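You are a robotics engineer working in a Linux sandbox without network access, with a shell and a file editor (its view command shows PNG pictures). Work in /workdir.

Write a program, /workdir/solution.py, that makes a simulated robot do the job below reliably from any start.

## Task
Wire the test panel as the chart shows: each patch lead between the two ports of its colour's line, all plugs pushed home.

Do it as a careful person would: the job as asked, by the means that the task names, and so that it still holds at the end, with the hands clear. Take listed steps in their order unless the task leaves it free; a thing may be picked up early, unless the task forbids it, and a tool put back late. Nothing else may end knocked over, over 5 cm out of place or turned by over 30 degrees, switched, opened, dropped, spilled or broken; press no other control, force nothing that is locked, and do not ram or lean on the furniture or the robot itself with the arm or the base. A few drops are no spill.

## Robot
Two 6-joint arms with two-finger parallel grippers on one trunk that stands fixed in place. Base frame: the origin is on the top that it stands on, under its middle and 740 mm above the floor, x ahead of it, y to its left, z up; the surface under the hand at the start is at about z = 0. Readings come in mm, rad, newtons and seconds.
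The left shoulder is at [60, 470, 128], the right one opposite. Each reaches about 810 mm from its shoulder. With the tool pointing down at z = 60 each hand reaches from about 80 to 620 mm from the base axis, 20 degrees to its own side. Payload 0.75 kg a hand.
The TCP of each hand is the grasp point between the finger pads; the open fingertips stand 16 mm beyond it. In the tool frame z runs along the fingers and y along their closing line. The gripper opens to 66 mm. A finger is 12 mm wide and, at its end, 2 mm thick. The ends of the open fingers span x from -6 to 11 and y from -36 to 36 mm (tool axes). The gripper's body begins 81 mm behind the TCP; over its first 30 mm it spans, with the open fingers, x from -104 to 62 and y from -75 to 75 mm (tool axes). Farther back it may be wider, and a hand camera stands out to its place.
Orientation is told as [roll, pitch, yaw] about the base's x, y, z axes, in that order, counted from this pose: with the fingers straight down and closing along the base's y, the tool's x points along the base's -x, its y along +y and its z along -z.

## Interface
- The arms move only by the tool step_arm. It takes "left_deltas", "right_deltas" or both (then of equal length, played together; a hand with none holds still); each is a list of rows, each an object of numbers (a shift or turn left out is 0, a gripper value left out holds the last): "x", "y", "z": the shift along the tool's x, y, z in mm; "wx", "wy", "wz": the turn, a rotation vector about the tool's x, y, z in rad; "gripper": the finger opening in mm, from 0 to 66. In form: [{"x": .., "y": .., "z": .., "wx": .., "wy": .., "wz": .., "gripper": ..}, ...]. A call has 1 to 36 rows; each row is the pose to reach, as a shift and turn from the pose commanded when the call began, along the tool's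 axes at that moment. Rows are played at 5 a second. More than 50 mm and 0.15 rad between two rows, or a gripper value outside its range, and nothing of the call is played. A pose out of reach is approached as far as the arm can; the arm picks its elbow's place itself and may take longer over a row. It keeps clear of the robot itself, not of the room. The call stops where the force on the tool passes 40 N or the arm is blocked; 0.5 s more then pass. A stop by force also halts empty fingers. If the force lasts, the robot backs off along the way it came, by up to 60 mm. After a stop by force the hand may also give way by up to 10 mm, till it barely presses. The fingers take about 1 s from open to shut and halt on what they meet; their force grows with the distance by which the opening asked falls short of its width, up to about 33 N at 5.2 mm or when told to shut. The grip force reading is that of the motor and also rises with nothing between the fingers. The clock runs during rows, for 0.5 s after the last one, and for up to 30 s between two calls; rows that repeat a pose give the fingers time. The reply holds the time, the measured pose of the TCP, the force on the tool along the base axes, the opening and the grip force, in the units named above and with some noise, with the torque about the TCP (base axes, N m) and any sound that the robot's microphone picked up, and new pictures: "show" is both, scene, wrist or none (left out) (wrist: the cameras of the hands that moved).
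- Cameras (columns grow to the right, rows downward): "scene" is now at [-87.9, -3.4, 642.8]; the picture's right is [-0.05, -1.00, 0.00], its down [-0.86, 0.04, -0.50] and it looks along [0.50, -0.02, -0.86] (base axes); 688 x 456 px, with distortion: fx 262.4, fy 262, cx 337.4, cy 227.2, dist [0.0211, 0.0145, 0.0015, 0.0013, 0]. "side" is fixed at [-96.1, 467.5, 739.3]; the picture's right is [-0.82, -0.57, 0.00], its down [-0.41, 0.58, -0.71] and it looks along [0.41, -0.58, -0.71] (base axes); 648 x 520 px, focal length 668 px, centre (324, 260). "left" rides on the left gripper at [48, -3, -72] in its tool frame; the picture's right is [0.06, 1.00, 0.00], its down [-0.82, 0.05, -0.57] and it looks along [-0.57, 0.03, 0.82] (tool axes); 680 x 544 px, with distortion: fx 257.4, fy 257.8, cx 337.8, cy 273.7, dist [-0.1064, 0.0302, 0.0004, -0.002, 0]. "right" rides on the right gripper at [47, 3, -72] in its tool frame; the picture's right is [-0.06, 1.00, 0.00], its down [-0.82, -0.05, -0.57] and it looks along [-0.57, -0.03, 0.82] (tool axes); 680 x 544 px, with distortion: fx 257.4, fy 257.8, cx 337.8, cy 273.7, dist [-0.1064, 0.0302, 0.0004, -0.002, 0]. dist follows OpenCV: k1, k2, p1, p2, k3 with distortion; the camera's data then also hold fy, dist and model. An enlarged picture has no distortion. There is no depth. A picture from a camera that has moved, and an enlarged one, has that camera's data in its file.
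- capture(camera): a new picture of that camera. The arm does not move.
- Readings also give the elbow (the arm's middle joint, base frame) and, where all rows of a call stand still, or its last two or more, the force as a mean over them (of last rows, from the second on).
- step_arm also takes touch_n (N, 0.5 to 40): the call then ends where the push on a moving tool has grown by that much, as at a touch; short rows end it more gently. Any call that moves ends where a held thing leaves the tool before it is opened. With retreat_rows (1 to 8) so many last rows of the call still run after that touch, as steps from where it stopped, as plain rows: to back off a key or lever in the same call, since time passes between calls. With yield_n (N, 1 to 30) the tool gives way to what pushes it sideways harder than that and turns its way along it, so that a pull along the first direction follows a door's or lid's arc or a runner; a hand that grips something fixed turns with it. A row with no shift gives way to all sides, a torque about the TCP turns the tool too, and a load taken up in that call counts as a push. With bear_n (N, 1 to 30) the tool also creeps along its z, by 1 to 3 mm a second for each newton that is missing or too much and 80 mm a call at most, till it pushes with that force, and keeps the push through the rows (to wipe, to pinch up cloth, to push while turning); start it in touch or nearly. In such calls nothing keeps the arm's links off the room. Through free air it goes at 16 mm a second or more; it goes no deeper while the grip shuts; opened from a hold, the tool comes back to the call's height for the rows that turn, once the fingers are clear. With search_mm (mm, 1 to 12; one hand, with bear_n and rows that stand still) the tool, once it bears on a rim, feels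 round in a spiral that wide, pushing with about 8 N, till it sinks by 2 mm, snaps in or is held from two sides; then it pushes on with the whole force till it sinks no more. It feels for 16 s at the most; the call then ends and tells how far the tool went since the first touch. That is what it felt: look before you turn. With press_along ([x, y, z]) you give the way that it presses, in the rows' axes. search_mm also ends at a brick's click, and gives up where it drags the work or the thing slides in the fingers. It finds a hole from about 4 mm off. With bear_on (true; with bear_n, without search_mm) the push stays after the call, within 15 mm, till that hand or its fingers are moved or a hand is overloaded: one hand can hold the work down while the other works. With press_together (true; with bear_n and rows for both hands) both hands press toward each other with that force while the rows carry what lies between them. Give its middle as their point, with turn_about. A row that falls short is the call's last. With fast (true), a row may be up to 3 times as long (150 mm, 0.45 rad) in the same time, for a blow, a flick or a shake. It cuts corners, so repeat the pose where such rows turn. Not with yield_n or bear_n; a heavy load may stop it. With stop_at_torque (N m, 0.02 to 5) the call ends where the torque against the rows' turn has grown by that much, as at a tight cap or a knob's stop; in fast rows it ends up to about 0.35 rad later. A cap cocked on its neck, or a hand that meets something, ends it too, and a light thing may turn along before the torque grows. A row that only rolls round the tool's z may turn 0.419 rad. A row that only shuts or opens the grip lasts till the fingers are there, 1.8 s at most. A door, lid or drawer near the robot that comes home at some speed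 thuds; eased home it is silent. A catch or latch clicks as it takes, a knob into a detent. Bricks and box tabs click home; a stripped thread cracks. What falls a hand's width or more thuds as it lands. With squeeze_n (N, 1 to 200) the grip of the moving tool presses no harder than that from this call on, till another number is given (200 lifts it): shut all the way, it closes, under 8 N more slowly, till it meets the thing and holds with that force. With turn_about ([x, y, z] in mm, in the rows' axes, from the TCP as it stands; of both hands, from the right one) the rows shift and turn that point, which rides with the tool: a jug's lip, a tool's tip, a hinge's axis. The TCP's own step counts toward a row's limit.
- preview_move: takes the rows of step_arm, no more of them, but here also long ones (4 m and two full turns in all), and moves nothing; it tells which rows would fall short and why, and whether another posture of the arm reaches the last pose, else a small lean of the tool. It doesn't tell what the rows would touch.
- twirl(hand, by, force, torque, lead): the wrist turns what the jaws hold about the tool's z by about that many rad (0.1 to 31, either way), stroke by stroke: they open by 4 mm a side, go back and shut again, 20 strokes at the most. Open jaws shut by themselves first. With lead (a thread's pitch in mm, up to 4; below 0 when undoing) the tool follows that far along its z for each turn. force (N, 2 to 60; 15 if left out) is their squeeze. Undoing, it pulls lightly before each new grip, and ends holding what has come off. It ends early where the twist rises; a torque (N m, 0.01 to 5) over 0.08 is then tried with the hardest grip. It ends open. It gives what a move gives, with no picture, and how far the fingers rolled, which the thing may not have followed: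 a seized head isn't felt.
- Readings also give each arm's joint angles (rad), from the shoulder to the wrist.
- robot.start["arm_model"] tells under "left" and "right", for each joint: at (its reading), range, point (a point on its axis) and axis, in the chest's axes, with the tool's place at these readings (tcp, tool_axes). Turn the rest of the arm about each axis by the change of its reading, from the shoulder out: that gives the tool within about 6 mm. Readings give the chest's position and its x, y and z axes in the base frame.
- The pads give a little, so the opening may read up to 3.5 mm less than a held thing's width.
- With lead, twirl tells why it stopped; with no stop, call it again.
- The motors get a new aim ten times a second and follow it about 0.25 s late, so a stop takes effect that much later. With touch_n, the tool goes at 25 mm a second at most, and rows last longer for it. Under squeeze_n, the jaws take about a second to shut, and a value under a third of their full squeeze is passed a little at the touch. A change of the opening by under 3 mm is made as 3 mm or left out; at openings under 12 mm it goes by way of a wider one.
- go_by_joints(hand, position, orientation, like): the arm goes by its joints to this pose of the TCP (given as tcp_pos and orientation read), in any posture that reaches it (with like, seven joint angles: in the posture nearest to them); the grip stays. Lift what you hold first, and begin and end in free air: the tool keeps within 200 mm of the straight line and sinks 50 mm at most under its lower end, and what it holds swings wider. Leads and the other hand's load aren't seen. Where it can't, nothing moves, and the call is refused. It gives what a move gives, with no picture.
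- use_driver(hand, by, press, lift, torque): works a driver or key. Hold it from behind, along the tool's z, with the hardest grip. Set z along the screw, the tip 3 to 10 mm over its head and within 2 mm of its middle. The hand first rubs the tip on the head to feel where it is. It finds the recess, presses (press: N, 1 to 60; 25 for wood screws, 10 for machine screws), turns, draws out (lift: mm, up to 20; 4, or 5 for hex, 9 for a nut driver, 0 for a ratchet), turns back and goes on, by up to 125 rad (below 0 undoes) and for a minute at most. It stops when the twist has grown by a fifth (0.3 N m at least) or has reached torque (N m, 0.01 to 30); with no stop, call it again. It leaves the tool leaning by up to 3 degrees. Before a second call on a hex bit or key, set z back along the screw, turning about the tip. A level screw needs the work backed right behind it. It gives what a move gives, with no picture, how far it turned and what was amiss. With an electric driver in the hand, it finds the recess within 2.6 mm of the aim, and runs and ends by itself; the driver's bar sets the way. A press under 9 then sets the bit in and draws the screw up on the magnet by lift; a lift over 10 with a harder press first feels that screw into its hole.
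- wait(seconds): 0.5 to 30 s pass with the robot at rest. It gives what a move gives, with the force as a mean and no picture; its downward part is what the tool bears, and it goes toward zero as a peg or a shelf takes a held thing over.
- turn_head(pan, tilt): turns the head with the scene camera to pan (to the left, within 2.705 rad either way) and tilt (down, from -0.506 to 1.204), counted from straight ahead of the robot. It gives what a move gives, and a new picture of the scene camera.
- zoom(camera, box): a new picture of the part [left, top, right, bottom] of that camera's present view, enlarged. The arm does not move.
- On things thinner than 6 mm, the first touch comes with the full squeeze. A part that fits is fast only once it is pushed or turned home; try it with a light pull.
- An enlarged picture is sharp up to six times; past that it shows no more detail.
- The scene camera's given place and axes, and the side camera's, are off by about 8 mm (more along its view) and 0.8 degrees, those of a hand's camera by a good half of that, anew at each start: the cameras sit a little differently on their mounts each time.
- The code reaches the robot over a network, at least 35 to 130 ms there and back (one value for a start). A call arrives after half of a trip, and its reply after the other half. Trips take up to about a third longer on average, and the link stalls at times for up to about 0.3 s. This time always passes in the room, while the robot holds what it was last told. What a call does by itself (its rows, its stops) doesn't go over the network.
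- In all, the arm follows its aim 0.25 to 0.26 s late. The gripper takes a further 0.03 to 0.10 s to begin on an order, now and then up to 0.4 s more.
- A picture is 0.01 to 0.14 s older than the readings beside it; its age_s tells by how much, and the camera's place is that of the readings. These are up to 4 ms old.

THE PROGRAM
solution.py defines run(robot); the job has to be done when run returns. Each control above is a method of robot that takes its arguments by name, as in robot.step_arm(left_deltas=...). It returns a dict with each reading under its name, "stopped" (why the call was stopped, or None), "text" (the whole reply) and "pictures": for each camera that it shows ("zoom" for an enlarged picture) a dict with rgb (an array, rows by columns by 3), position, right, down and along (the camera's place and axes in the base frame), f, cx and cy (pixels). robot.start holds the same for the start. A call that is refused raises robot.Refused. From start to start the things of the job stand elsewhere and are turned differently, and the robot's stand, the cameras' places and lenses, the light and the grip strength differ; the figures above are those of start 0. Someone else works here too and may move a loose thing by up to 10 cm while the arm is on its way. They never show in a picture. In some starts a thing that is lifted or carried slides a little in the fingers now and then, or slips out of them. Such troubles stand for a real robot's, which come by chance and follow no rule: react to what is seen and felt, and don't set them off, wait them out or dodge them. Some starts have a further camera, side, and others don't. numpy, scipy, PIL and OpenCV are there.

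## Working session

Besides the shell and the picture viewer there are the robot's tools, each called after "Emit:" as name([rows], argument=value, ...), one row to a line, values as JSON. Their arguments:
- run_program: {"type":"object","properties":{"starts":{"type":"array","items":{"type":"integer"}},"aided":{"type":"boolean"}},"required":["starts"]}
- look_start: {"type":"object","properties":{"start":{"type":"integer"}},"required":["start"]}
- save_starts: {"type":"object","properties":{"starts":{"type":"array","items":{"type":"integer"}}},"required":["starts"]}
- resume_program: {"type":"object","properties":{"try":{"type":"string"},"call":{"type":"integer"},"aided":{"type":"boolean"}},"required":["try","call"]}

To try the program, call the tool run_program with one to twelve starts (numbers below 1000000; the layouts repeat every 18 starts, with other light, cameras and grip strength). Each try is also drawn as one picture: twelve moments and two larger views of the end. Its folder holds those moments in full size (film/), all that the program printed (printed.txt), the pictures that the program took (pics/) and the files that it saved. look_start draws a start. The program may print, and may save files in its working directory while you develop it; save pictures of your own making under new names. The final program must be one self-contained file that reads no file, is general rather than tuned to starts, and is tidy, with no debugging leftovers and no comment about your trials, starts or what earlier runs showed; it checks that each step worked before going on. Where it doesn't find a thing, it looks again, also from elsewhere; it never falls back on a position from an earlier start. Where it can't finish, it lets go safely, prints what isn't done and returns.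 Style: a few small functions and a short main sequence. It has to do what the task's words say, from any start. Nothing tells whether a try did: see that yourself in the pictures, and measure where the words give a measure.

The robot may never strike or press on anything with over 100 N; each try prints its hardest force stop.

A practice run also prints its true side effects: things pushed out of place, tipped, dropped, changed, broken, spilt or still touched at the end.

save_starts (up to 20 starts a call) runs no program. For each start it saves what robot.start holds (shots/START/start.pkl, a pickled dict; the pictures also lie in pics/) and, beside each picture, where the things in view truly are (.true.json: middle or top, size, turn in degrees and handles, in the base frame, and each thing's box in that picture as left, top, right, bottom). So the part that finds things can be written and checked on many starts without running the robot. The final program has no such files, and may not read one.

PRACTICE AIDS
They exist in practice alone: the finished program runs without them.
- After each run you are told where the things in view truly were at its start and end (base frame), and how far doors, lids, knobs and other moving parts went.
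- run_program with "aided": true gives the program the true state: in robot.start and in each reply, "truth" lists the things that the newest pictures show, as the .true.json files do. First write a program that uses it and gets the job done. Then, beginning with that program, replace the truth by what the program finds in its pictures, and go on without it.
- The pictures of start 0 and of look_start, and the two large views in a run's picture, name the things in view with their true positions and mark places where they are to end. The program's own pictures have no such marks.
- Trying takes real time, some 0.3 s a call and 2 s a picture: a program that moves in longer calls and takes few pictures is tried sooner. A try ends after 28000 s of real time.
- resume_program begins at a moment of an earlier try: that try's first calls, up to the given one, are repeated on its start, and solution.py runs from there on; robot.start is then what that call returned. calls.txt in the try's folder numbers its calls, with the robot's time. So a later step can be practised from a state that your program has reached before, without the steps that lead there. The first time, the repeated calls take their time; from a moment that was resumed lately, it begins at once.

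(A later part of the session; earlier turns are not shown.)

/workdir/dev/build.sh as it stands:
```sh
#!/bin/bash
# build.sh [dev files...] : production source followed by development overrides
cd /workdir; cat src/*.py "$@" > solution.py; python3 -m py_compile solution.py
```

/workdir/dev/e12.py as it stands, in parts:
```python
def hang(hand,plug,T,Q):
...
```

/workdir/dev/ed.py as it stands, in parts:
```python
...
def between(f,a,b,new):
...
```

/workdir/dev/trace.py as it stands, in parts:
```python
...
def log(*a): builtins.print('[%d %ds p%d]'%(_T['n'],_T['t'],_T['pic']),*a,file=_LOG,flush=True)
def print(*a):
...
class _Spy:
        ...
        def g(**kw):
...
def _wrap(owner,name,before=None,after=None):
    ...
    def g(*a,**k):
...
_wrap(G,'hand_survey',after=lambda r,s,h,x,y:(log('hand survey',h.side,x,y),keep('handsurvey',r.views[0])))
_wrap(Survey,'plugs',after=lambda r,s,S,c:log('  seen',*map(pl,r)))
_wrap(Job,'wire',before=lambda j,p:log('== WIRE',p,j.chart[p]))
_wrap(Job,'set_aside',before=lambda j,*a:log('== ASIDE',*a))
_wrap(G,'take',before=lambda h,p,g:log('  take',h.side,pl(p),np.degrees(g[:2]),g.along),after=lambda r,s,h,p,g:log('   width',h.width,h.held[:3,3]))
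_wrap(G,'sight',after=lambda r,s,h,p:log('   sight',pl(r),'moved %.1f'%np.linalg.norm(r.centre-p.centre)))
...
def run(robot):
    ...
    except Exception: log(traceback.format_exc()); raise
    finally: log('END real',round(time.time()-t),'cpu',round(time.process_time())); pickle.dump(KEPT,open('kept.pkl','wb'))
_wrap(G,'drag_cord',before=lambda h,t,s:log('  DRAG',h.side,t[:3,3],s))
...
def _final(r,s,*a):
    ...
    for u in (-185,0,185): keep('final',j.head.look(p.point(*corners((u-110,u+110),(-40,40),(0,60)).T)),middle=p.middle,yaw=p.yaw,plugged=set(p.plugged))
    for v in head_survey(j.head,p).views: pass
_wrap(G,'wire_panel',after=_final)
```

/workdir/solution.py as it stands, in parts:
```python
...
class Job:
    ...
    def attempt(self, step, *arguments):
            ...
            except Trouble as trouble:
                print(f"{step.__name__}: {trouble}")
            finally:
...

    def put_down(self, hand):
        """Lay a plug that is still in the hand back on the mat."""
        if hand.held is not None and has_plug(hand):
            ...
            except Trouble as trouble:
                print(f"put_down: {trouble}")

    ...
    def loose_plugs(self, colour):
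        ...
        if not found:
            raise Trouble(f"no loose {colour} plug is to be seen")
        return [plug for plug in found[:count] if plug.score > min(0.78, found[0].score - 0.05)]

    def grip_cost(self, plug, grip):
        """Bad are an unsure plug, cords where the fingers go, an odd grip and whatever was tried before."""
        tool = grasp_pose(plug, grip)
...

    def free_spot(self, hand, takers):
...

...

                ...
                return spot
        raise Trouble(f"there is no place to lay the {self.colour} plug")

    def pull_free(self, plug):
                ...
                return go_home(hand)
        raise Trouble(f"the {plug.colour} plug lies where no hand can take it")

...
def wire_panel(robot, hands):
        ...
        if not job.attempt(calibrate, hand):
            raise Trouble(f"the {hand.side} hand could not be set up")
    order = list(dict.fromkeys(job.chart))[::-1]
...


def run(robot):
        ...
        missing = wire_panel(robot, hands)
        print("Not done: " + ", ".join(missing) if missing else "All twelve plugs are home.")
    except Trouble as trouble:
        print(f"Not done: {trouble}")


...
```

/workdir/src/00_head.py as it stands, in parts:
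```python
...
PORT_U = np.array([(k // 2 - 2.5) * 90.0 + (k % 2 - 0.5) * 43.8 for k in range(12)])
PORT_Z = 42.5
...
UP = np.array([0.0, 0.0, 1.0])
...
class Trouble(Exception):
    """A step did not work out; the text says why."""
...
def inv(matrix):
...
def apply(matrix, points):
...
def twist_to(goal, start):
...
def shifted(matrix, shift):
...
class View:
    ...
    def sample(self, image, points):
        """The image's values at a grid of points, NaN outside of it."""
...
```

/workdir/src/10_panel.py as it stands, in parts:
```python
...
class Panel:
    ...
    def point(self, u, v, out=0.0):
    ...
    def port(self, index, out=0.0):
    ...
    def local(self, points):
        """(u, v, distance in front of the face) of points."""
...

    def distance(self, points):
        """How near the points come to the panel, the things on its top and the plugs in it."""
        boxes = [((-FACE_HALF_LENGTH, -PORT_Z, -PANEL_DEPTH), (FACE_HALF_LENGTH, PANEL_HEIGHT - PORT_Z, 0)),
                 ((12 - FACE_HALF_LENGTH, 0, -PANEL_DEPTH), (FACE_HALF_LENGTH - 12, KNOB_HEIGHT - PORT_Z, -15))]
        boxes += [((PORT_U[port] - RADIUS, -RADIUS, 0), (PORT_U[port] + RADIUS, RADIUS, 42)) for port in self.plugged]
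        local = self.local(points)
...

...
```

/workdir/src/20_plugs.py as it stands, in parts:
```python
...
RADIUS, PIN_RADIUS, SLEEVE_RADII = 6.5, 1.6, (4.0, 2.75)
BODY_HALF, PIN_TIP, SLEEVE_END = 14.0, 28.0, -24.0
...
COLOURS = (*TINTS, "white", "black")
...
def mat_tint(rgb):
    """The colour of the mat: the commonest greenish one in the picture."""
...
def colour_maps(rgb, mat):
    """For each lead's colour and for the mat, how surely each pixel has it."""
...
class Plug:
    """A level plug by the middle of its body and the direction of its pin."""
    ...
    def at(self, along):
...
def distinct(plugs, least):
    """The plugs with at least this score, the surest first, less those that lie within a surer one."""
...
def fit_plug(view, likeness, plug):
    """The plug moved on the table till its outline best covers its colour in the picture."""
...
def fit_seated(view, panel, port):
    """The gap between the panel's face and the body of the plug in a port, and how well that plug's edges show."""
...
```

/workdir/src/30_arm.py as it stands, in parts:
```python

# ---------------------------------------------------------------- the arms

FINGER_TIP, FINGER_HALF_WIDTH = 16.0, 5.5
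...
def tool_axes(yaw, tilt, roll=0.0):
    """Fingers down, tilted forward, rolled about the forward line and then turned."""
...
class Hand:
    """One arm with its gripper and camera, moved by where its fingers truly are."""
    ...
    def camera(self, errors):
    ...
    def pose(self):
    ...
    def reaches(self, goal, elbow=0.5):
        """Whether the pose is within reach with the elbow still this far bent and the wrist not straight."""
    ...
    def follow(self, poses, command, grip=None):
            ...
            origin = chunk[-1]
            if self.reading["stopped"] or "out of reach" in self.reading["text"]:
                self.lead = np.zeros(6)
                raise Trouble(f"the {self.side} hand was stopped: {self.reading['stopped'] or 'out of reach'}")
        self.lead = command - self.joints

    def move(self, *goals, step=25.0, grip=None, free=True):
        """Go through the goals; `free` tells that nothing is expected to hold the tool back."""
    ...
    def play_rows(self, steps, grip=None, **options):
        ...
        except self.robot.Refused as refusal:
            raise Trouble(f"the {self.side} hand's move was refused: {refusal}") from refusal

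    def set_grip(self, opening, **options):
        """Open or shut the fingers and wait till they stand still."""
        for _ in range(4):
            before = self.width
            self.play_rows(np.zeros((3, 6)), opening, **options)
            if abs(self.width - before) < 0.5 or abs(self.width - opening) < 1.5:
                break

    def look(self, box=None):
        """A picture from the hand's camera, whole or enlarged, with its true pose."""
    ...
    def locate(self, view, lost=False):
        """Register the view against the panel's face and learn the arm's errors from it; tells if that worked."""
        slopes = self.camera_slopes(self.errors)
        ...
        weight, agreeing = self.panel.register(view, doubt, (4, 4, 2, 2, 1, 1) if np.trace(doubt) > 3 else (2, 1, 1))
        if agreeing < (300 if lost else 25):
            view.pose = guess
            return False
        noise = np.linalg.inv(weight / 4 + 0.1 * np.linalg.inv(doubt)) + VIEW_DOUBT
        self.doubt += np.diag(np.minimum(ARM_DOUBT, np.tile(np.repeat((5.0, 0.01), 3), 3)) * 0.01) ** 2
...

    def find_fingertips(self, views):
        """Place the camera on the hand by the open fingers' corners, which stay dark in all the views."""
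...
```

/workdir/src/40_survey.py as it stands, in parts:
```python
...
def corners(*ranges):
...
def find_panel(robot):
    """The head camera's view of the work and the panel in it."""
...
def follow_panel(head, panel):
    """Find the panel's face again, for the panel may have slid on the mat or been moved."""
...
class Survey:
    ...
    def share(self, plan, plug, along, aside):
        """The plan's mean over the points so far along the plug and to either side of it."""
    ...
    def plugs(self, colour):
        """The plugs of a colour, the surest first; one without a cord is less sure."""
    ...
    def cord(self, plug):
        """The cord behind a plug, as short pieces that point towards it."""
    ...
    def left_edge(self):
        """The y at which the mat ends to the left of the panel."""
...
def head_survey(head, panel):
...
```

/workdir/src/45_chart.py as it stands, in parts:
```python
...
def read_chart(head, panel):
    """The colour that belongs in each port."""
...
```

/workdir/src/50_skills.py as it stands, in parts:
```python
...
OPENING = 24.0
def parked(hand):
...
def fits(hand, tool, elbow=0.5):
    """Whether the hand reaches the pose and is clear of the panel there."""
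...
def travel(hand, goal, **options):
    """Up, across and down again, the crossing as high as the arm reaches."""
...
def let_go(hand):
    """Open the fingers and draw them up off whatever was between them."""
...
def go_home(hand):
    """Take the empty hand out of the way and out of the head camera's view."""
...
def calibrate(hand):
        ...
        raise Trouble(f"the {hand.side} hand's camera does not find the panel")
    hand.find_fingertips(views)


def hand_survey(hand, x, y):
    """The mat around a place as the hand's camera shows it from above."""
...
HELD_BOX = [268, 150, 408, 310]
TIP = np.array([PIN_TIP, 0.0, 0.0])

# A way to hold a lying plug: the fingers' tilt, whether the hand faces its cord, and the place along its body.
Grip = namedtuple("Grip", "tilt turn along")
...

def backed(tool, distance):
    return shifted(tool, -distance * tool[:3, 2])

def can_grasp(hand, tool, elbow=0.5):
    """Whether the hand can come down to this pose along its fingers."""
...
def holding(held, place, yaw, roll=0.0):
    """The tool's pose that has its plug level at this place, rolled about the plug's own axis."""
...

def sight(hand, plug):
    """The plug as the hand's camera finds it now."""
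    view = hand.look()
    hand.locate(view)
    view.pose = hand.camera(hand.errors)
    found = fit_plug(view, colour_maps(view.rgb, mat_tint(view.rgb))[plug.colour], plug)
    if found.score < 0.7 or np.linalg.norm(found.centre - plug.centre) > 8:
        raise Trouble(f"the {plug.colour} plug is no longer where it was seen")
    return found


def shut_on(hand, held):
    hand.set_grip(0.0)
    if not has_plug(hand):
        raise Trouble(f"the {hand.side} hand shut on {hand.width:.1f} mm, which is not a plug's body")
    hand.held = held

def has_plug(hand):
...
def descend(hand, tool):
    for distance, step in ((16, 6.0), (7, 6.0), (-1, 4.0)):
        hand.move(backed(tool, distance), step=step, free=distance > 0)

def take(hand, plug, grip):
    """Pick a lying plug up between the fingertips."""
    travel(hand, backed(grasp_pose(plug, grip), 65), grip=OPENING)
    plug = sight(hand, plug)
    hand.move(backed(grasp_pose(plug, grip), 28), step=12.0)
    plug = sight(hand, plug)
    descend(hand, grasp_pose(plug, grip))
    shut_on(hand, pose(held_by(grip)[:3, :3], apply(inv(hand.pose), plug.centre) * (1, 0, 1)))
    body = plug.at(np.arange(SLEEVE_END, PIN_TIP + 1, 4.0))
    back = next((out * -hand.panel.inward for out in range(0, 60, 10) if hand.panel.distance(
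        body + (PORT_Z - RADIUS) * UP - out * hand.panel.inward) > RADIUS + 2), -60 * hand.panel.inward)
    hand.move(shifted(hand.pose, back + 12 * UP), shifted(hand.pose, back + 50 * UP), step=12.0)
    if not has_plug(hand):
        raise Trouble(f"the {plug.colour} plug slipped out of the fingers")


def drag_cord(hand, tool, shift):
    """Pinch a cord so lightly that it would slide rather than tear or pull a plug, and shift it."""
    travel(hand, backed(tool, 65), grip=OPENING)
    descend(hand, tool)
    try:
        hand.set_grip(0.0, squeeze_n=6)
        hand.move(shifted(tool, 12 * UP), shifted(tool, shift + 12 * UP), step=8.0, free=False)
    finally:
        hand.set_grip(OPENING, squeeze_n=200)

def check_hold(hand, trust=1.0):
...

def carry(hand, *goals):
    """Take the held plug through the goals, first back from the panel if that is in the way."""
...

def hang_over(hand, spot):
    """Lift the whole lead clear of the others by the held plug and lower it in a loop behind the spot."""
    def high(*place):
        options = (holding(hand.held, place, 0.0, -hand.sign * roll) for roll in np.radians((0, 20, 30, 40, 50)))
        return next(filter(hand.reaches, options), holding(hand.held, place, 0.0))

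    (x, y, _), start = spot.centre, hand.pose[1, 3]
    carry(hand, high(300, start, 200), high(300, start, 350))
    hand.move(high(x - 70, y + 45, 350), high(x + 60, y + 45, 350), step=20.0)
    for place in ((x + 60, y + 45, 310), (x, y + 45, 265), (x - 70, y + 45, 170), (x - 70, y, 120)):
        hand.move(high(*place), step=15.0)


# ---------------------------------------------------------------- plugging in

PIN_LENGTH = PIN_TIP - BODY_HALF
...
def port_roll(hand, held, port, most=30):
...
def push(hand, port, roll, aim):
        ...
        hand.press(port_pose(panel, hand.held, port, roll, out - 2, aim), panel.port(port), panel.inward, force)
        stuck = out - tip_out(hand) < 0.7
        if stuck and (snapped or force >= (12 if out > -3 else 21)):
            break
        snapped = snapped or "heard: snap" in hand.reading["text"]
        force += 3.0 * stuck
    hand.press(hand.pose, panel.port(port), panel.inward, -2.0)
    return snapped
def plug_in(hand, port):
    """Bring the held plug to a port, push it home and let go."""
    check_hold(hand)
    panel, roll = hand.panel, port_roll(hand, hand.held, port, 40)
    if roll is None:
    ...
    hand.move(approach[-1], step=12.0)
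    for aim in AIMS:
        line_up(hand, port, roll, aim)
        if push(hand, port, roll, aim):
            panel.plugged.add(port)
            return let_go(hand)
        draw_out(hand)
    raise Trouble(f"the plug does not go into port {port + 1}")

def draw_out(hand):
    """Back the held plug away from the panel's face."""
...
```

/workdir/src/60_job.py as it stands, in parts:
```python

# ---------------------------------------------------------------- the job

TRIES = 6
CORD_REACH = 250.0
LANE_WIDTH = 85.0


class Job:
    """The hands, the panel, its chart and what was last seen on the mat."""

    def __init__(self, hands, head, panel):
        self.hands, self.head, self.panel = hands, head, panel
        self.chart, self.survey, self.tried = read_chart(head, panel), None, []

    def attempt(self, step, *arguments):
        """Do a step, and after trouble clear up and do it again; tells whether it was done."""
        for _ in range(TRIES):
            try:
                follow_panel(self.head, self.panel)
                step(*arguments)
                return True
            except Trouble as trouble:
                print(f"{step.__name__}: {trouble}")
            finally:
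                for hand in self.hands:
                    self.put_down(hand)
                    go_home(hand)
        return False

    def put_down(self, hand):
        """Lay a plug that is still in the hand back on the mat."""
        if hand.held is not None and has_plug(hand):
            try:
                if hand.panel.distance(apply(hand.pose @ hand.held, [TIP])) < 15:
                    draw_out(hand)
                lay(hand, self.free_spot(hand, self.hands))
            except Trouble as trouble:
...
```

```bash
cd /workdir && cp -r src /tmp/src_019 && python3 - <<'E'
import sys; sys.path.insert(0,'dev'); from ed import *
sub('10_panel.py','''    def distance(self, points):
        """How near the points come to the panel, the things on its top and the plugs in it."""''','''    def distance(self, points, reach=42.0):
        """How near the points come to the panel, the things on its top and the plugs that stand this far out of it."""''')
sub('10_panel.py','RADIUS, RADIUS, 42))','RADIUS, RADIUS, reach))')
sub('30_arm.py','''            if self.reading["stopped"] or "out of reach" in self.reading["text"]:
                self.lead = np.zeros(6)
                raise Trouble(f"the {self.side} hand was stopped: {self.reading['stopped'] or 'out of reach'}")
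''','''            if self.halted:
                raise Trouble(f"the {self.side} hand was stopped: {self.halted}")
''')
sub('30_arm.py','''            raise Trouble(f"the {self.side} hand's move was refused: {refusal}") from refusal
''','''            raise Trouble(f"the {self.side} hand's move was refused: {refusal}") from refusal
        if self.halted:
            self.lead = np.zeros(6)

    @property
    def halted(self):
        """Why the last move fell short, if it did."""
        return self.reading["stopped"] or ("out of reach" if "out of reach" in self.reading["text"] else None)
''')
sub('30_arm.py','''        if agreeing < (300 if lost else 25):
            view.pose = guess
            return False
''','''        if agreeing < (300 if lost else 60):
            view.pose = guess
            return agreeing > 25 and not lost
''')
sub('30_arm.py','''learn the arm's errors from it; tells if that worked."""''','''learn the arm's errors from it; tells if the face showed."""''')
sub('30_arm.py','''if abs(self.width - before) < 0.5 or abs(self.width - opening) < 1.5:''','''if not self.halted and (abs(self.width - before) < 0.5 or abs(self.width - opening) < 1.5):''')

between('50_skills.py','# A way to hold a lying plug','def backed(','''# A way to hold a lying plug: the fingers' tilt, whether the hand faces its cord (turn), the place along its body,
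# and an angle by which the shutting fingers have to swing it round (skew).
Grip = namedtuple("Grip", "tilt turn along skew")
PLAIN_GRIP = Grip(np.radians(20), 0.0, -2.0, 0.0)
GRIPS = [Grip(np.radians(tilt), turn, along, np.radians(skew))
         for tilt in (20, 28, 10, 38, 0, -15, -30) for turn in (0.0, np.pi)
         for along, skew in ((-2.0, 0), (2.0, 0), (-7.0, 0), (0.0, 20), (0.0, -20), (0.0, 35), (0.0, -35))]


def grasp_pose(plug, grip):
    """The tool's pose that holds a lying plug, the fingertips down on the mat."""
    axes = tool_axes(plug.yaw + grip.turn + grip.skew, grip.tilt)
    depth = FINGER_TIP - (RADIUS - FINGER_HALF_WIDTH * abs(np.sin(grip.tilt))) / np.cos(grip.tilt)
    return pose(axes, plug.at(grip.along) - depth * axes[:, 2])


def held_by(grip):
    """The plug's pose in the tool's frame."""
    plug = Plug(None, (0.0, 0.0, RADIUS), 0.0)
    return inv(grasp_pose(plug, grip._replace(skew=0.0))) @ plug.pose


''')
between('50_skills.py','def sight(hand','def shut_on','''def sight(hand, plug):
    """The plug as the hand's camera finds it now; a half-hidden one is left as it was seen if its colour is still there."""
    view = hand.look()
    hand.locate(view)
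    view.pose = hand.camera(hand.errors)
    likeness = colour_maps(view.rgb, mat_tint(view.rgb))[plug.colour]
    found = fit_plug(view, likeness, plug)
    moved = np.linalg.norm(found.centre - plug.centre)
    if (found.score > 0.88 and moved < 10) or (found.score > 0.7 and moved < 4):
        return found
    if plug.score > 0.8 and view.sample(likeness, plug.at(np.linspace(-BODY_HALF, BODY_HALF, 15)[None])).mean() > 0.75:
        return plug
    raise Trouble(f"the {plug.colour} plug is no longer where it was seen")


''')
sub('50_skills.py','(-1, 4.0)):','(0, 4.0)):')
between('50_skills.py','def take(hand','def drag_cord','''def take(hand, plug, grip):
    """Pick a lying plug up between the fingertips."""
    travel(hand, backed(grasp_pose(plug, grip), 65), grip=OPENING + 13 * abs(grip.skew))
    plug = sight(hand, plug)
    hand.move(backed(grasp_pose(plug, grip), 28), step=12.0)
    plug = sight(hand, plug)
    descend(hand, grasp_pose(plug, grip))
    shut_on(hand, pose(held_by(grip)[:3, :3], apply(inv(hand.pose), plug.centre) * (1, 0, 1)))
    lift(hand)
    if not has_plug(hand):
        raise Trouble(f"the {plug.colour} plug slipped out of the fingers")


def lift(hand):
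    """Raise the held plug, after sliding it out from under any cord that hangs from the panel."""
    panel, plug = hand.panel, hand.pose @ hand.held
    body = apply(plug, np.outer(np.arange(SLEEVE_END, PIN_TIP + 1, 4.0), (1, 0, 0))) + (PORT_Z - RADIUS) * UP
    ways = (-panel.inward, -plug[:3, 0] * (1, 1, 0), panel.right, -panel.right)
    slides = (length * way for length in range(0, 61, 10) for way in ways)
    slide = next((slide for slide in slides if panel.distance(body + slide, CORD_DROP) > RADIUS + 2
                  and fits(hand, shifted(hand.pose, slide + 8 * UP))), -30 * panel.inward)
    hand.move(shifted(hand.pose, slide + 8 * UP), shifted(hand.pose, slide + 50 * UP), step=12.0)


''')
sub('50_skills.py','''TIP = np.array([PIN_TIP, 0.0, 0.0])
''','''TIP = np.array([PIN_TIP, 0.0, 0.0])
CORD_DROP = 100.0  # how far from the face a plugged cord comes down on the mat
''')
sub('50_skills.py','''def carry(hand''','''def sits_well(hand, grip):
    """Whether the plug is seen to sit in the fingers about as the grip meant it to."""
    check_hold(hand)
    change = twist_to(hand.held, held_by(grip))
    return np.linalg.norm(change[:3]) < 7 and np.linalg.norm(change[3:]) < 0.25


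def carry(hand''')
between('50_skills.py','def hang_over','# ------','''def hang_over(hand, spot):
    """Lift a whole lead by its left plug and lower it in a loop behind the spot, the other plug to the right."""
    def high(*place):
        options = (holding(hand.held, place, 0.0, -hand.sign * roll) for roll in np.radians((0, 20, 30, 40, 50)))
        return next(filter(hand.reaches, options), holding(hand.held, place, 0.0))

    (x, y, _), start = spot.centre, hand.pose[1, 3]
    carry(hand, high(300, start, 200), high(300, start, 350))
    hand.move(high(300, y - 50, 350), high(x + 45, y - 50, 350), step=20.0)
    for place in ((x + 45, y - 50, 310), (x, y - 50, 265), (x - 70, y - 50, 170), (x - 70, y, 120)):
        hand.move(high(*place), step=15.0)


''')
sub('50_skills.py','''        if stuck and (snapped or force >= (12 if out > -3 else 21)):''','''        if (stuck and (snapped or force >= (12 if out > -3 else 21))) or out < -PIN_LENGTH - 3.5:''')
sub('50_skills.py','''        snapped = snapped or "heard: snap" in hand.reading["text"]
        force += 3.0 * stuck
''','''        force += 3.0 * stuck
''')
sub('50_skills.py','''        stuck = out - tip_out(hand) < 0.7
        if (stuck and (snapped or''','''        stuck, was_home = out - tip_out(hand) < 0.7, snapped
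        snapped = snapped or "heard: snap" in hand.reading["text"]
        if (stuck and (was_home or''')
sub('50_skills.py','''    check_hold(hand)
    panel, roll = hand.panel, port_roll''','''    panel, roll = hand.panel, port_roll''')
sub('50_skills.py','''    for aim in AIMS:
        line_up(hand, port, roll, aim)
        if push(hand, port, roll, aim):
            panel.plugged.add(port)
            return let_go(hand)
''','''    for aim in AIMS:
        line_up(hand, port, roll, aim)
        panel.plugged.add(port)
        if push(hand, port, roll, aim):
            return let_go(hand)
''')
sub('50_skills.py','''def draw_out(hand):''','''def take_from_port(hand, port, gap):
    """Draw out a plug that is only part way into its port."""
    held = held_by(PLAIN_GRIP)
    hand.panel.plugged.discard(port)
    tool = port_pose(hand.panel, held, port, port_roll(hand, held, port), gap - PIN_LENGTH)
    hand.panel.plugged.add(port)
    travel(hand, backed(tool, 65), grip=OPENING)
    hand.locate(hand.look())
    descend(hand, tool)
    shut_on(hand, held)
    draw_out(hand)
    hand.panel.plugged.discard(port)
    check_hold(hand)


def draw_out(hand):''')
open('src/60_job.py','w').write('''

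# ---------------------------------------------------------------- the job

TRIES = 12
SURE = 0.78  # the score above which a find is taken for a plug without a closer look
CORD_REACH = 250.0
LANE_WIDTH = 105.0


class Job:
    """The hands, the panel, its chart and what was last seen of the leads."""

    def __init__(self, hands, head, panel):
        self.hands, self.head, self.panel, self.chart = hands, head, panel, read_chart(head, panel)
        self.survey = head_survey(head, panel)
        self.lookalikes = [find for colour in COLOURS for find in self.survey.plugs(colour)[2:]]
        self.gaps, self.snapped, self.opened, self.tried, self.colour = {}, set(), set(), [], None

    def ports(self, colour):
        """A lead's two ports, the right one first."""
        return [port for port, wanted in enumerate(self.chart) if wanted == colour][::-1]

    def is_home(self, port):
        return port in self.snapped and self.gaps.get(port, np.inf) < 2.5

    def inspect(self):
        """Look afresh at the panel, the plugs in it and the mat, if anything has been handled since the last look."""
        if self.survey is not None:
            return
        follow_panel(self.head, self.panel)
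        self.gaps = seated_plugs(self.head, self.panel)
        self.panel.plugged = set(self.gaps)
        self.snapped &= self.panel.plugged
        self.survey = head_survey(self.head, self.panel)
''')
E
```

```text
(no output)
```

```bash
cd /workdir && cat > src/60_job.py <<'E'


# ---------------------------------------------------------------- the job

TRIES = 12
SURE = 0.78  # a find with this score is taken for a plug without a closer look
CORD_REACH = 250.0
LANE_WIDTH = 105.0


class Job:
    """The hands, the panel, its chart and what was last seen of the leads."""

    def __init__(self, hands, head, panel):
        self.hands, self.head, self.panel, self.chart = hands, head, panel, read_chart(head, panel)
        self.survey, self.seen_after = head_survey(head, panel), self.moments()
        self.lookalikes = [find for colour in COLOURS for find in self.survey.plugs(colour)[2:]]
        self.gaps, self.snapped, self.opened, self.tried, self.colour = {}, set(), set(), [], None

    def moments(self):
        return [hand.reading["time_s"] for hand in self.hands]

    def ports(self, colour):
        """A lead's two ports, the right one first."""
        return [port for port, wanted in enumerate(self.chart) if wanted == colour][::-1]

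    def is_home(self, port):
        return port in self.snapped and self.gaps[port] < 2.5

    def inspect(self):
        """Look afresh at the panel, the plugs in it and the mat, if a hand has been at work since the last look."""
        if self.seen_after != self.moments():
            follow_panel(self.head, self.panel)
            self.gaps = seated_plugs(self.head, self.panel)
            self.panel.plugged = set(self.gaps)
            self.snapped &= self.panel.plugged
            self.survey, self.seen_after = head_survey(self.head, self.panel), self.moments()

    def work(self, step, *arguments):
        """Repeat a step, with a fresh look before and clear hands after, till it tells that it is done."""
        for _ in range(TRIES):
            try:
                self.inspect()
                if step(*arguments):
                    return True
            except Trouble as trouble:
                print(f"{step.__name__}: {trouble}")
            finally:
                for hand in self.hands:
                    self.put_down(hand)
                    go_home(hand)
        return False

    def put_down(self, hand):
        """Lay a plug that is still in the hand back on the mat."""
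        if hand.held is not None and has_plug(hand):
            try:
                if hand.panel.distance(apply(hand.pose @ hand.held, [TIP])) < 15:
                    draw_out(hand)
                lay(hand, self.free_spot(hand, self.hands))
            except Trouble as trouble:
                print(f"put_down: {trouble}")

    def finds(self, survey, colour):
        """A survey's plugs of a colour; less sure are those where something else looked like a plug from the outset."""
        plugs = survey.plugs(colour)
        for plug in plugs:
            plug.score -= 0.15 * any(other.colour == colour and np.linalg.norm(other.centre - plug.centre) < 15
                                     for other in self.lookalikes)
        return distinct(plugs, 0.6)

    def loose_plugs(self, colour):
        """The plugs of a colour that lie on the mat, from the left, as the head's camera or else a hand's finds them."""
        found = self.finds(self.survey, colour)
        for x, y, hand in itertools.product((self.panel.middle[0] - 70, 230.0), (60.0, 200.0, 340.0, 480.0), self.hands):
            if found and found[0].score > SURE:
                break
            if hand.sign * y > -400 and hand.reaches(pose(tool_axes(0.0, 0.0), (x, hand.sign * y, 130.0))):
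                found = distinct(found + self.finds(hand_survey(hand, x, hand.sign * y), colour), 0.6)
                go_home(hand)
        if not found:
            raise Trouble(f"no loose {colour} plug is to be seen")
        count, least = len(set(self.ports(colour)) - self.panel.plugged), min(SURE, found[0].score - 0.05)
        return sorted((plug for plug in found[:count] if plug.score > least), key=lambda plug: -plug.centre[1])

    def grip_cost(self, plug, grip):
        """Bad are an unsure plug, cords where the fingers go, an odd grip and whatever was tried before."""
        tool = grasp_pose(plug, grip)
        fingers = Plug(plug.colour, plug.at(grip.along), plug.yaw + grip.skew)
        cords = self.survey.share(self.survey.leads, fingers, np.arange(-7, 8), np.arange(10, 16) + 7 * abs(grip.skew))
        oddness = np.abs(np.subtract(grip, PLAIN_GRIP)) @ (0.2, 0.03, 0.01, 0.3)
        tried = sum(0.3 / (1 + np.sum((tool[:3, 3] - place) ** 2) / 16) for place in self.tried)
        return 1 - plug.score + 1.5 * cords + oddness + tried

    def spot(self, u, out, turn=0.0):
        return Plug(self.colour, self.panel.point(u, RADIUS - PORT_Z, out), self.panel.yaw + turn)

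    def free_spot(self, hand, takers, aim=None):
        """A clear place for the held plug, near the aim or else the hand, where one of the takers can grasp it well."""
        anchors = [self.panel.port(port) for port in self.ports(self.colour) if port in self.panel.plugged]
        aim = aim or Plug(self.colour, (hand.pose @ hand.held)[:3, 3], self.panel.yaw)

        def cost(spot):
            crowd = self.survey.share(1 - self.survey.plans["mat"], spot, np.arange(-30, 31, 2), np.arange(1, 22, 2))
            taut = sum(max(np.linalg.norm(spot.centre - anchor) - CORD_REACH, 0.0) for anchor in anchors)
            return 3 * crowd + (np.linalg.norm(spot.centre - aim.centre) + 10 * taut) / 400 + 0.3 * abs(spot.yaw - aim.yaw)

        spots = itertools.starmap(self.spot, itertools.product(range(-510, 301, 15), (85, 105, 130, 160), (0, -0.5, 0.5, -1, 1)))
        for spot in sorted(spots, key=cost):
            if (can_grasp(hand, holding(hand.held, spot.centre, spot.yaw))
                    and any(can_grasp(taker, grasp_pose(spot, PLAIN_GRIP), 0.8) for taker in takers)):
                return spot
        raise Trouble(f"there is no place to lay the {self.colour} plug")

    def pull_free(self, plug):
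        """Draw a plug that no hand can take into the open by its cord, keeping off the cords that hang from the panel."""
        shift = self.spot(np.clip(self.panel.local(plug.centre)[0], -480, 250), 100).centre - plug.centre
        for piece, hand, grip in itertools.product(self.survey.cord(plug), self.hands, GRIPS):
            tool = grasp_pose(piece, grip._replace(along=0.0))
            if (self.panel.distance([piece.centre + (PORT_Z - RADIUS) * UP], CORD_DROP) > 10 and self.grip_cost(piece, grip) < 1.4
                    and can_grasp(hand, tool) and fits(hand, shifted(tool, shift + 12 * UP))):
                self.tried.append(tool[:3, 3])
                return drag_cord(hand, tool, shift)
        raise Trouble(f"the {plug.colour} plug lies where no hand can take it")

    def fetch(self, plugs, suits, aim=None):
        """Take one of the plugs, by choice the first, and return the hand if it has a hold that suits.

        Otherwise, and always if there is an aim, the plug is only laid where it can be taken with such a hold.
        """
        good = {(hand, grip) for hand in self.hands for grip in GRIPS
                if grip.turn == grip.skew == 0 and grip.tilt > 0.1 and suits(hand, held_by(grip))}

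        def cost(option):
            hand, plug, grip = option
            return self.grip_cost(plug, grip) + 0.35 * ((hand, grip) not in good) + 0.3 * plugs.index(plug)

        for hand, plug, grip in sorted(itertools.product(self.hands, plugs, GRIPS), key=cost):
            if can_grasp(hand, grasp_pose(plug, grip)):
                break
        else:
            return self.pull_free(plugs[0])
        self.tried.append(grasp_pose(plug, grip)[:3, 3])
        take(hand, plug, grip)
        if aim is None and (hand, grip) in good and sits_well(hand, grip):
            return hand
        return lay(hand, self.free_spot(hand, [taker for taker in self.hands if (taker, PLAIN_GRIP) in good], aim))

    def set_aside(self, colour, y):
        """One move towards having a whole lead out of the way, to the left of the panel; tells whether it already is."""
        self.colour, plugs = colour, self.loose_plugs(colour)
        if plugs[-1].centre[1] > self.panel.port(0)[1]:
            return True
        hand = self.fetch(plugs, lambda hand, held: hand.sign > 0)
        if hand:
            spot = Plug(colour, (min(360.0, self.panel.middle[0] - 80), y, RADIUS), 0.0)
            hang_over(hand, spot)
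            lay(hand, spot)
        return False

    def wire(self, colour):
        """One move towards having a lead's plugs home; tells whether they already are."""
        self.colour, ports = colour, [port for port in self.ports(colour) if not self.is_home(port)]
        if not ports:
            return True
        port = ports[0]
        if port in self.panel.plugged:
            hand = min(self.hands, key=lambda hand: hand.sign * PORT_U[port])
            take_from_port(hand, port, self.gaps[port])
        else:
            plugs = self.loose_plugs(colour)
            # A narrow loop right in front of its port would shove its other plug against the panel: open it first.
            if len(plugs) == 2 and colour not in self.opened and self.panel.local(plugs[0].centre)[0] > PORT_U[port] - 110:
                self.fetch(plugs, suiting(ports[-1]), self.spot(PORT_U[port] - 160, 135, 1.0))
                self.opened.add(colour)
                return False
            hand = self.fetch(plugs[::-1], suiting(port))
        if hand:
            plug_in(hand, port)
            self.snapped.add(port)
        return False

    def in_the_way(self, order):
        """The leads that lie where the cord of an earlier one is going to hang."""
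        self.inspect()
        limit, blocking = -np.inf, []
        for colour in order:
            if any(plug.centre[1] < limit for plug in self.finds(self.survey, colour)[:2] if plug.score > SURE):
                blocking.append(colour)
            limit = max(limit, self.panel.port(self.ports(colour)[-1])[1] + 25)
        return blocking


def suiting(port):
    """A test of whether a hand with a certain hold gets its plug into the port."""
    return lambda hand, held: port_roll(hand, held, port) is not None


def wire_panel(robot, hands):
    """Wire the leads from right to left, so that no cord comes to lie on a plug still to be taken; returns what is amiss."""
    for hand in hands:
        hand.move(parked(hand), step=35.0)
    job = Job(hands, *find_panel(robot))
    for hand in hands:
        hand.panel = job.panel
        if not job.work(calibrate, hand):
            raise Trouble(f"the {hand.side} hand could not be set up")
    order = list(dict.fromkeys(job.chart))[::-1]
    blocking, edge = job.in_the_way(order), min(job.survey.left_edge(), 600.0)
    for lane, colour in enumerate(blocking, 1):
        job.work(job.set_aside, colour, edge - 50 - LANE_WIDTH * (len(blocking) - lane))
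    for colour in order * 2:
        job.work(job.wire, colour)
    job.inspect()
    return [f"the {colour} plug of port {port + 1}" for port, colour in enumerate(job.chart) if not job.is_home(port)]


def run(robot):
    hands = [Hand(robot, side) for side in ("left", "right")]
    try:
        missing = wire_panel(robot, hands)
        print("Not done: " + ", ".join(missing) if missing else "All twelve plugs are home.")
    except Trouble as trouble:
        print(f"Not done: {trouble}")
E
cat >> src/40_survey.py <<'E'


def seated_plugs(head, panel):
    """Of the ports that were given a plug, those in which one is seen, each with its gap to the panel's face."""
    gaps = {}
    for group, ports in itertools.groupby(sorted(panel.plugged), lambda port: port // 4):
        middle = PORT_U[4 * group:4 * group + 4].mean()
        view = head.look(panel.point(*corners((middle - 110, middle + 110), (-40, 40), (0, 60)).T))
        for port in ports:
            gap, score = fit_seated(view, panel, port)
            if score > 0.33:
                gaps[port] = gap
    return gaps
E
python3 - <<'E'
import sys,re; sys.path.insert(0,'dev'); from ed import *
sub('50_skills.py','''    hand.find_fingertips(views)
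''','''    hand.find_fingertips(views)
    return True
''')
s=open('dev/trace.py').read()
s=s.replace("_wrap(Job,'wire',before=lambda j,p:log('== WIRE',p,j.chart[p]))","_wrap(Job,'wire',before=lambda j,c:log('== WIRE',c,[p for p in j.ports(c) if not j.is_home(p)]))\n_S=[]\n_wrap(G,'fit_seated',after=lambda r,s,v,p,port:_S.append('%d:%.1f/%.2f'%(port,*r)))\n_wrap(G,'seated_plugs',before=lambda *a:_S.clear(),after=lambda r,s,h,p:log('seated' if set(r)==p.plugged and max([0,*r.values()])<2 else 'UNSEATED',*_S))\n_wrap(G,'take_from_port',before=lambda h,*a:log('  RESEAT',h.side,*a))\n_wrap(G,'sits_well',after=lambda r,*a:r or log('   BADHOLD'))")
s=s.replace("np.degrees(g[:2]),g.along)","np.degrees([g.tilt,g.turn,g.skew]),g.along)")
s=s.replace("_wrap(Survey,'plugs',after=lambda r,s,S,c:log('  seen',*map(pl,r)))","_wrap(Job,'finds',after=lambda r,*a:log('  seen',*map(pl,r)))")
s=s.replace("    for v in head_survey(j.head,p).views: pass\n","")
s=s.replace("'cpu',round(time.process_time()))","'cpu',round(time.process_time()),'MB',__import__('resource').getrusage(0).ru_maxrss//1000)")
open('dev/trace.py','w').write(s)
s=open('dev/lib.py').read()
s=s.replace("J.survey=head_survey(FakeHead(V),P)","J.survey=head_survey(FakeHead(V),P); J.lookalikes=[]; J.colour=None")
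open('dev/lib.py','w').write(s)
E
sed -n '/^def push/,/^def plug_in/p' src/50_skills.py; dev/build.sh dev/trace.py; python3 - <<'E'
import sys; sys.path.insert(0,'dev'); from lib import *
J=job_at('019_43',100)
def take(h,p,g): print('take',h.side,p.centre,g); h.held=held_by(g)
def lay(h,s): print('lay',s.centre,s.yaw)
import lib; lib.take=take; lib.lay=lay; lib.sits_well=lambda *a:True; lib.plug_in=lambda h,p:print('plug',p)
J.snapped=set(); J.gaps={}; J.opened=set()
t=time.time(); print(J.wire('blue'),time.time()-t); print(J.wire('blue'),time.time()-t); print(J.wire('green'),time.time()-t)
E
```

```text
def push(hand, port, roll, aim):
    """Push the pin in, no harder than it takes; tells whether it snapped home."""
    panel, force, snapped = hand.panel, 0.0, False
    for _ in range(30):
        out = tip_out(hand)
        hand.press(port_pose(panel, hand.held, port, roll, out - 2, aim), panel.port(port), panel.inward, force)
        stuck, was_home = out - tip_out(hand) < 0.7, snapped
        snapped = snapped or "heard: snap" in hand.reading["text"]
        if (stuck and (was_home or force >= (12 if out > -3 else 21))) or out < -PIN_LENGTH - 3.5:
            break
        force += 3.0 * stuck
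    hand.press(hand.pose, panel.port(port), panel.inward, -2.0)
    return snapped


def plug_in(hand, port):
take right [ 266.94 -219.04    6.5 ] Grip(tilt=np.float64(0.3490658503988659), turn=0.0, along=-2.0, skew=np.float64(0.0))
lay [298.21 -88.89   6.5 ] 0.9844698807978104
False 0.6443130970001221
take right [ 274.79 -266.31    6.5 ] Grip(tilt=np.float64(0.3490658503988659), turn=0.0, along=-2.0, skew=np.float64(0.0))
plug 10
False 1.1033174991607666
take right [348.4   17.33   6.5 ] Grip(tilt=np.float64(0.3490658503988659), turn=0.0, along=-2.0, skew=np.float64(0.0))
plug 11
False 1.5768792629241943
```

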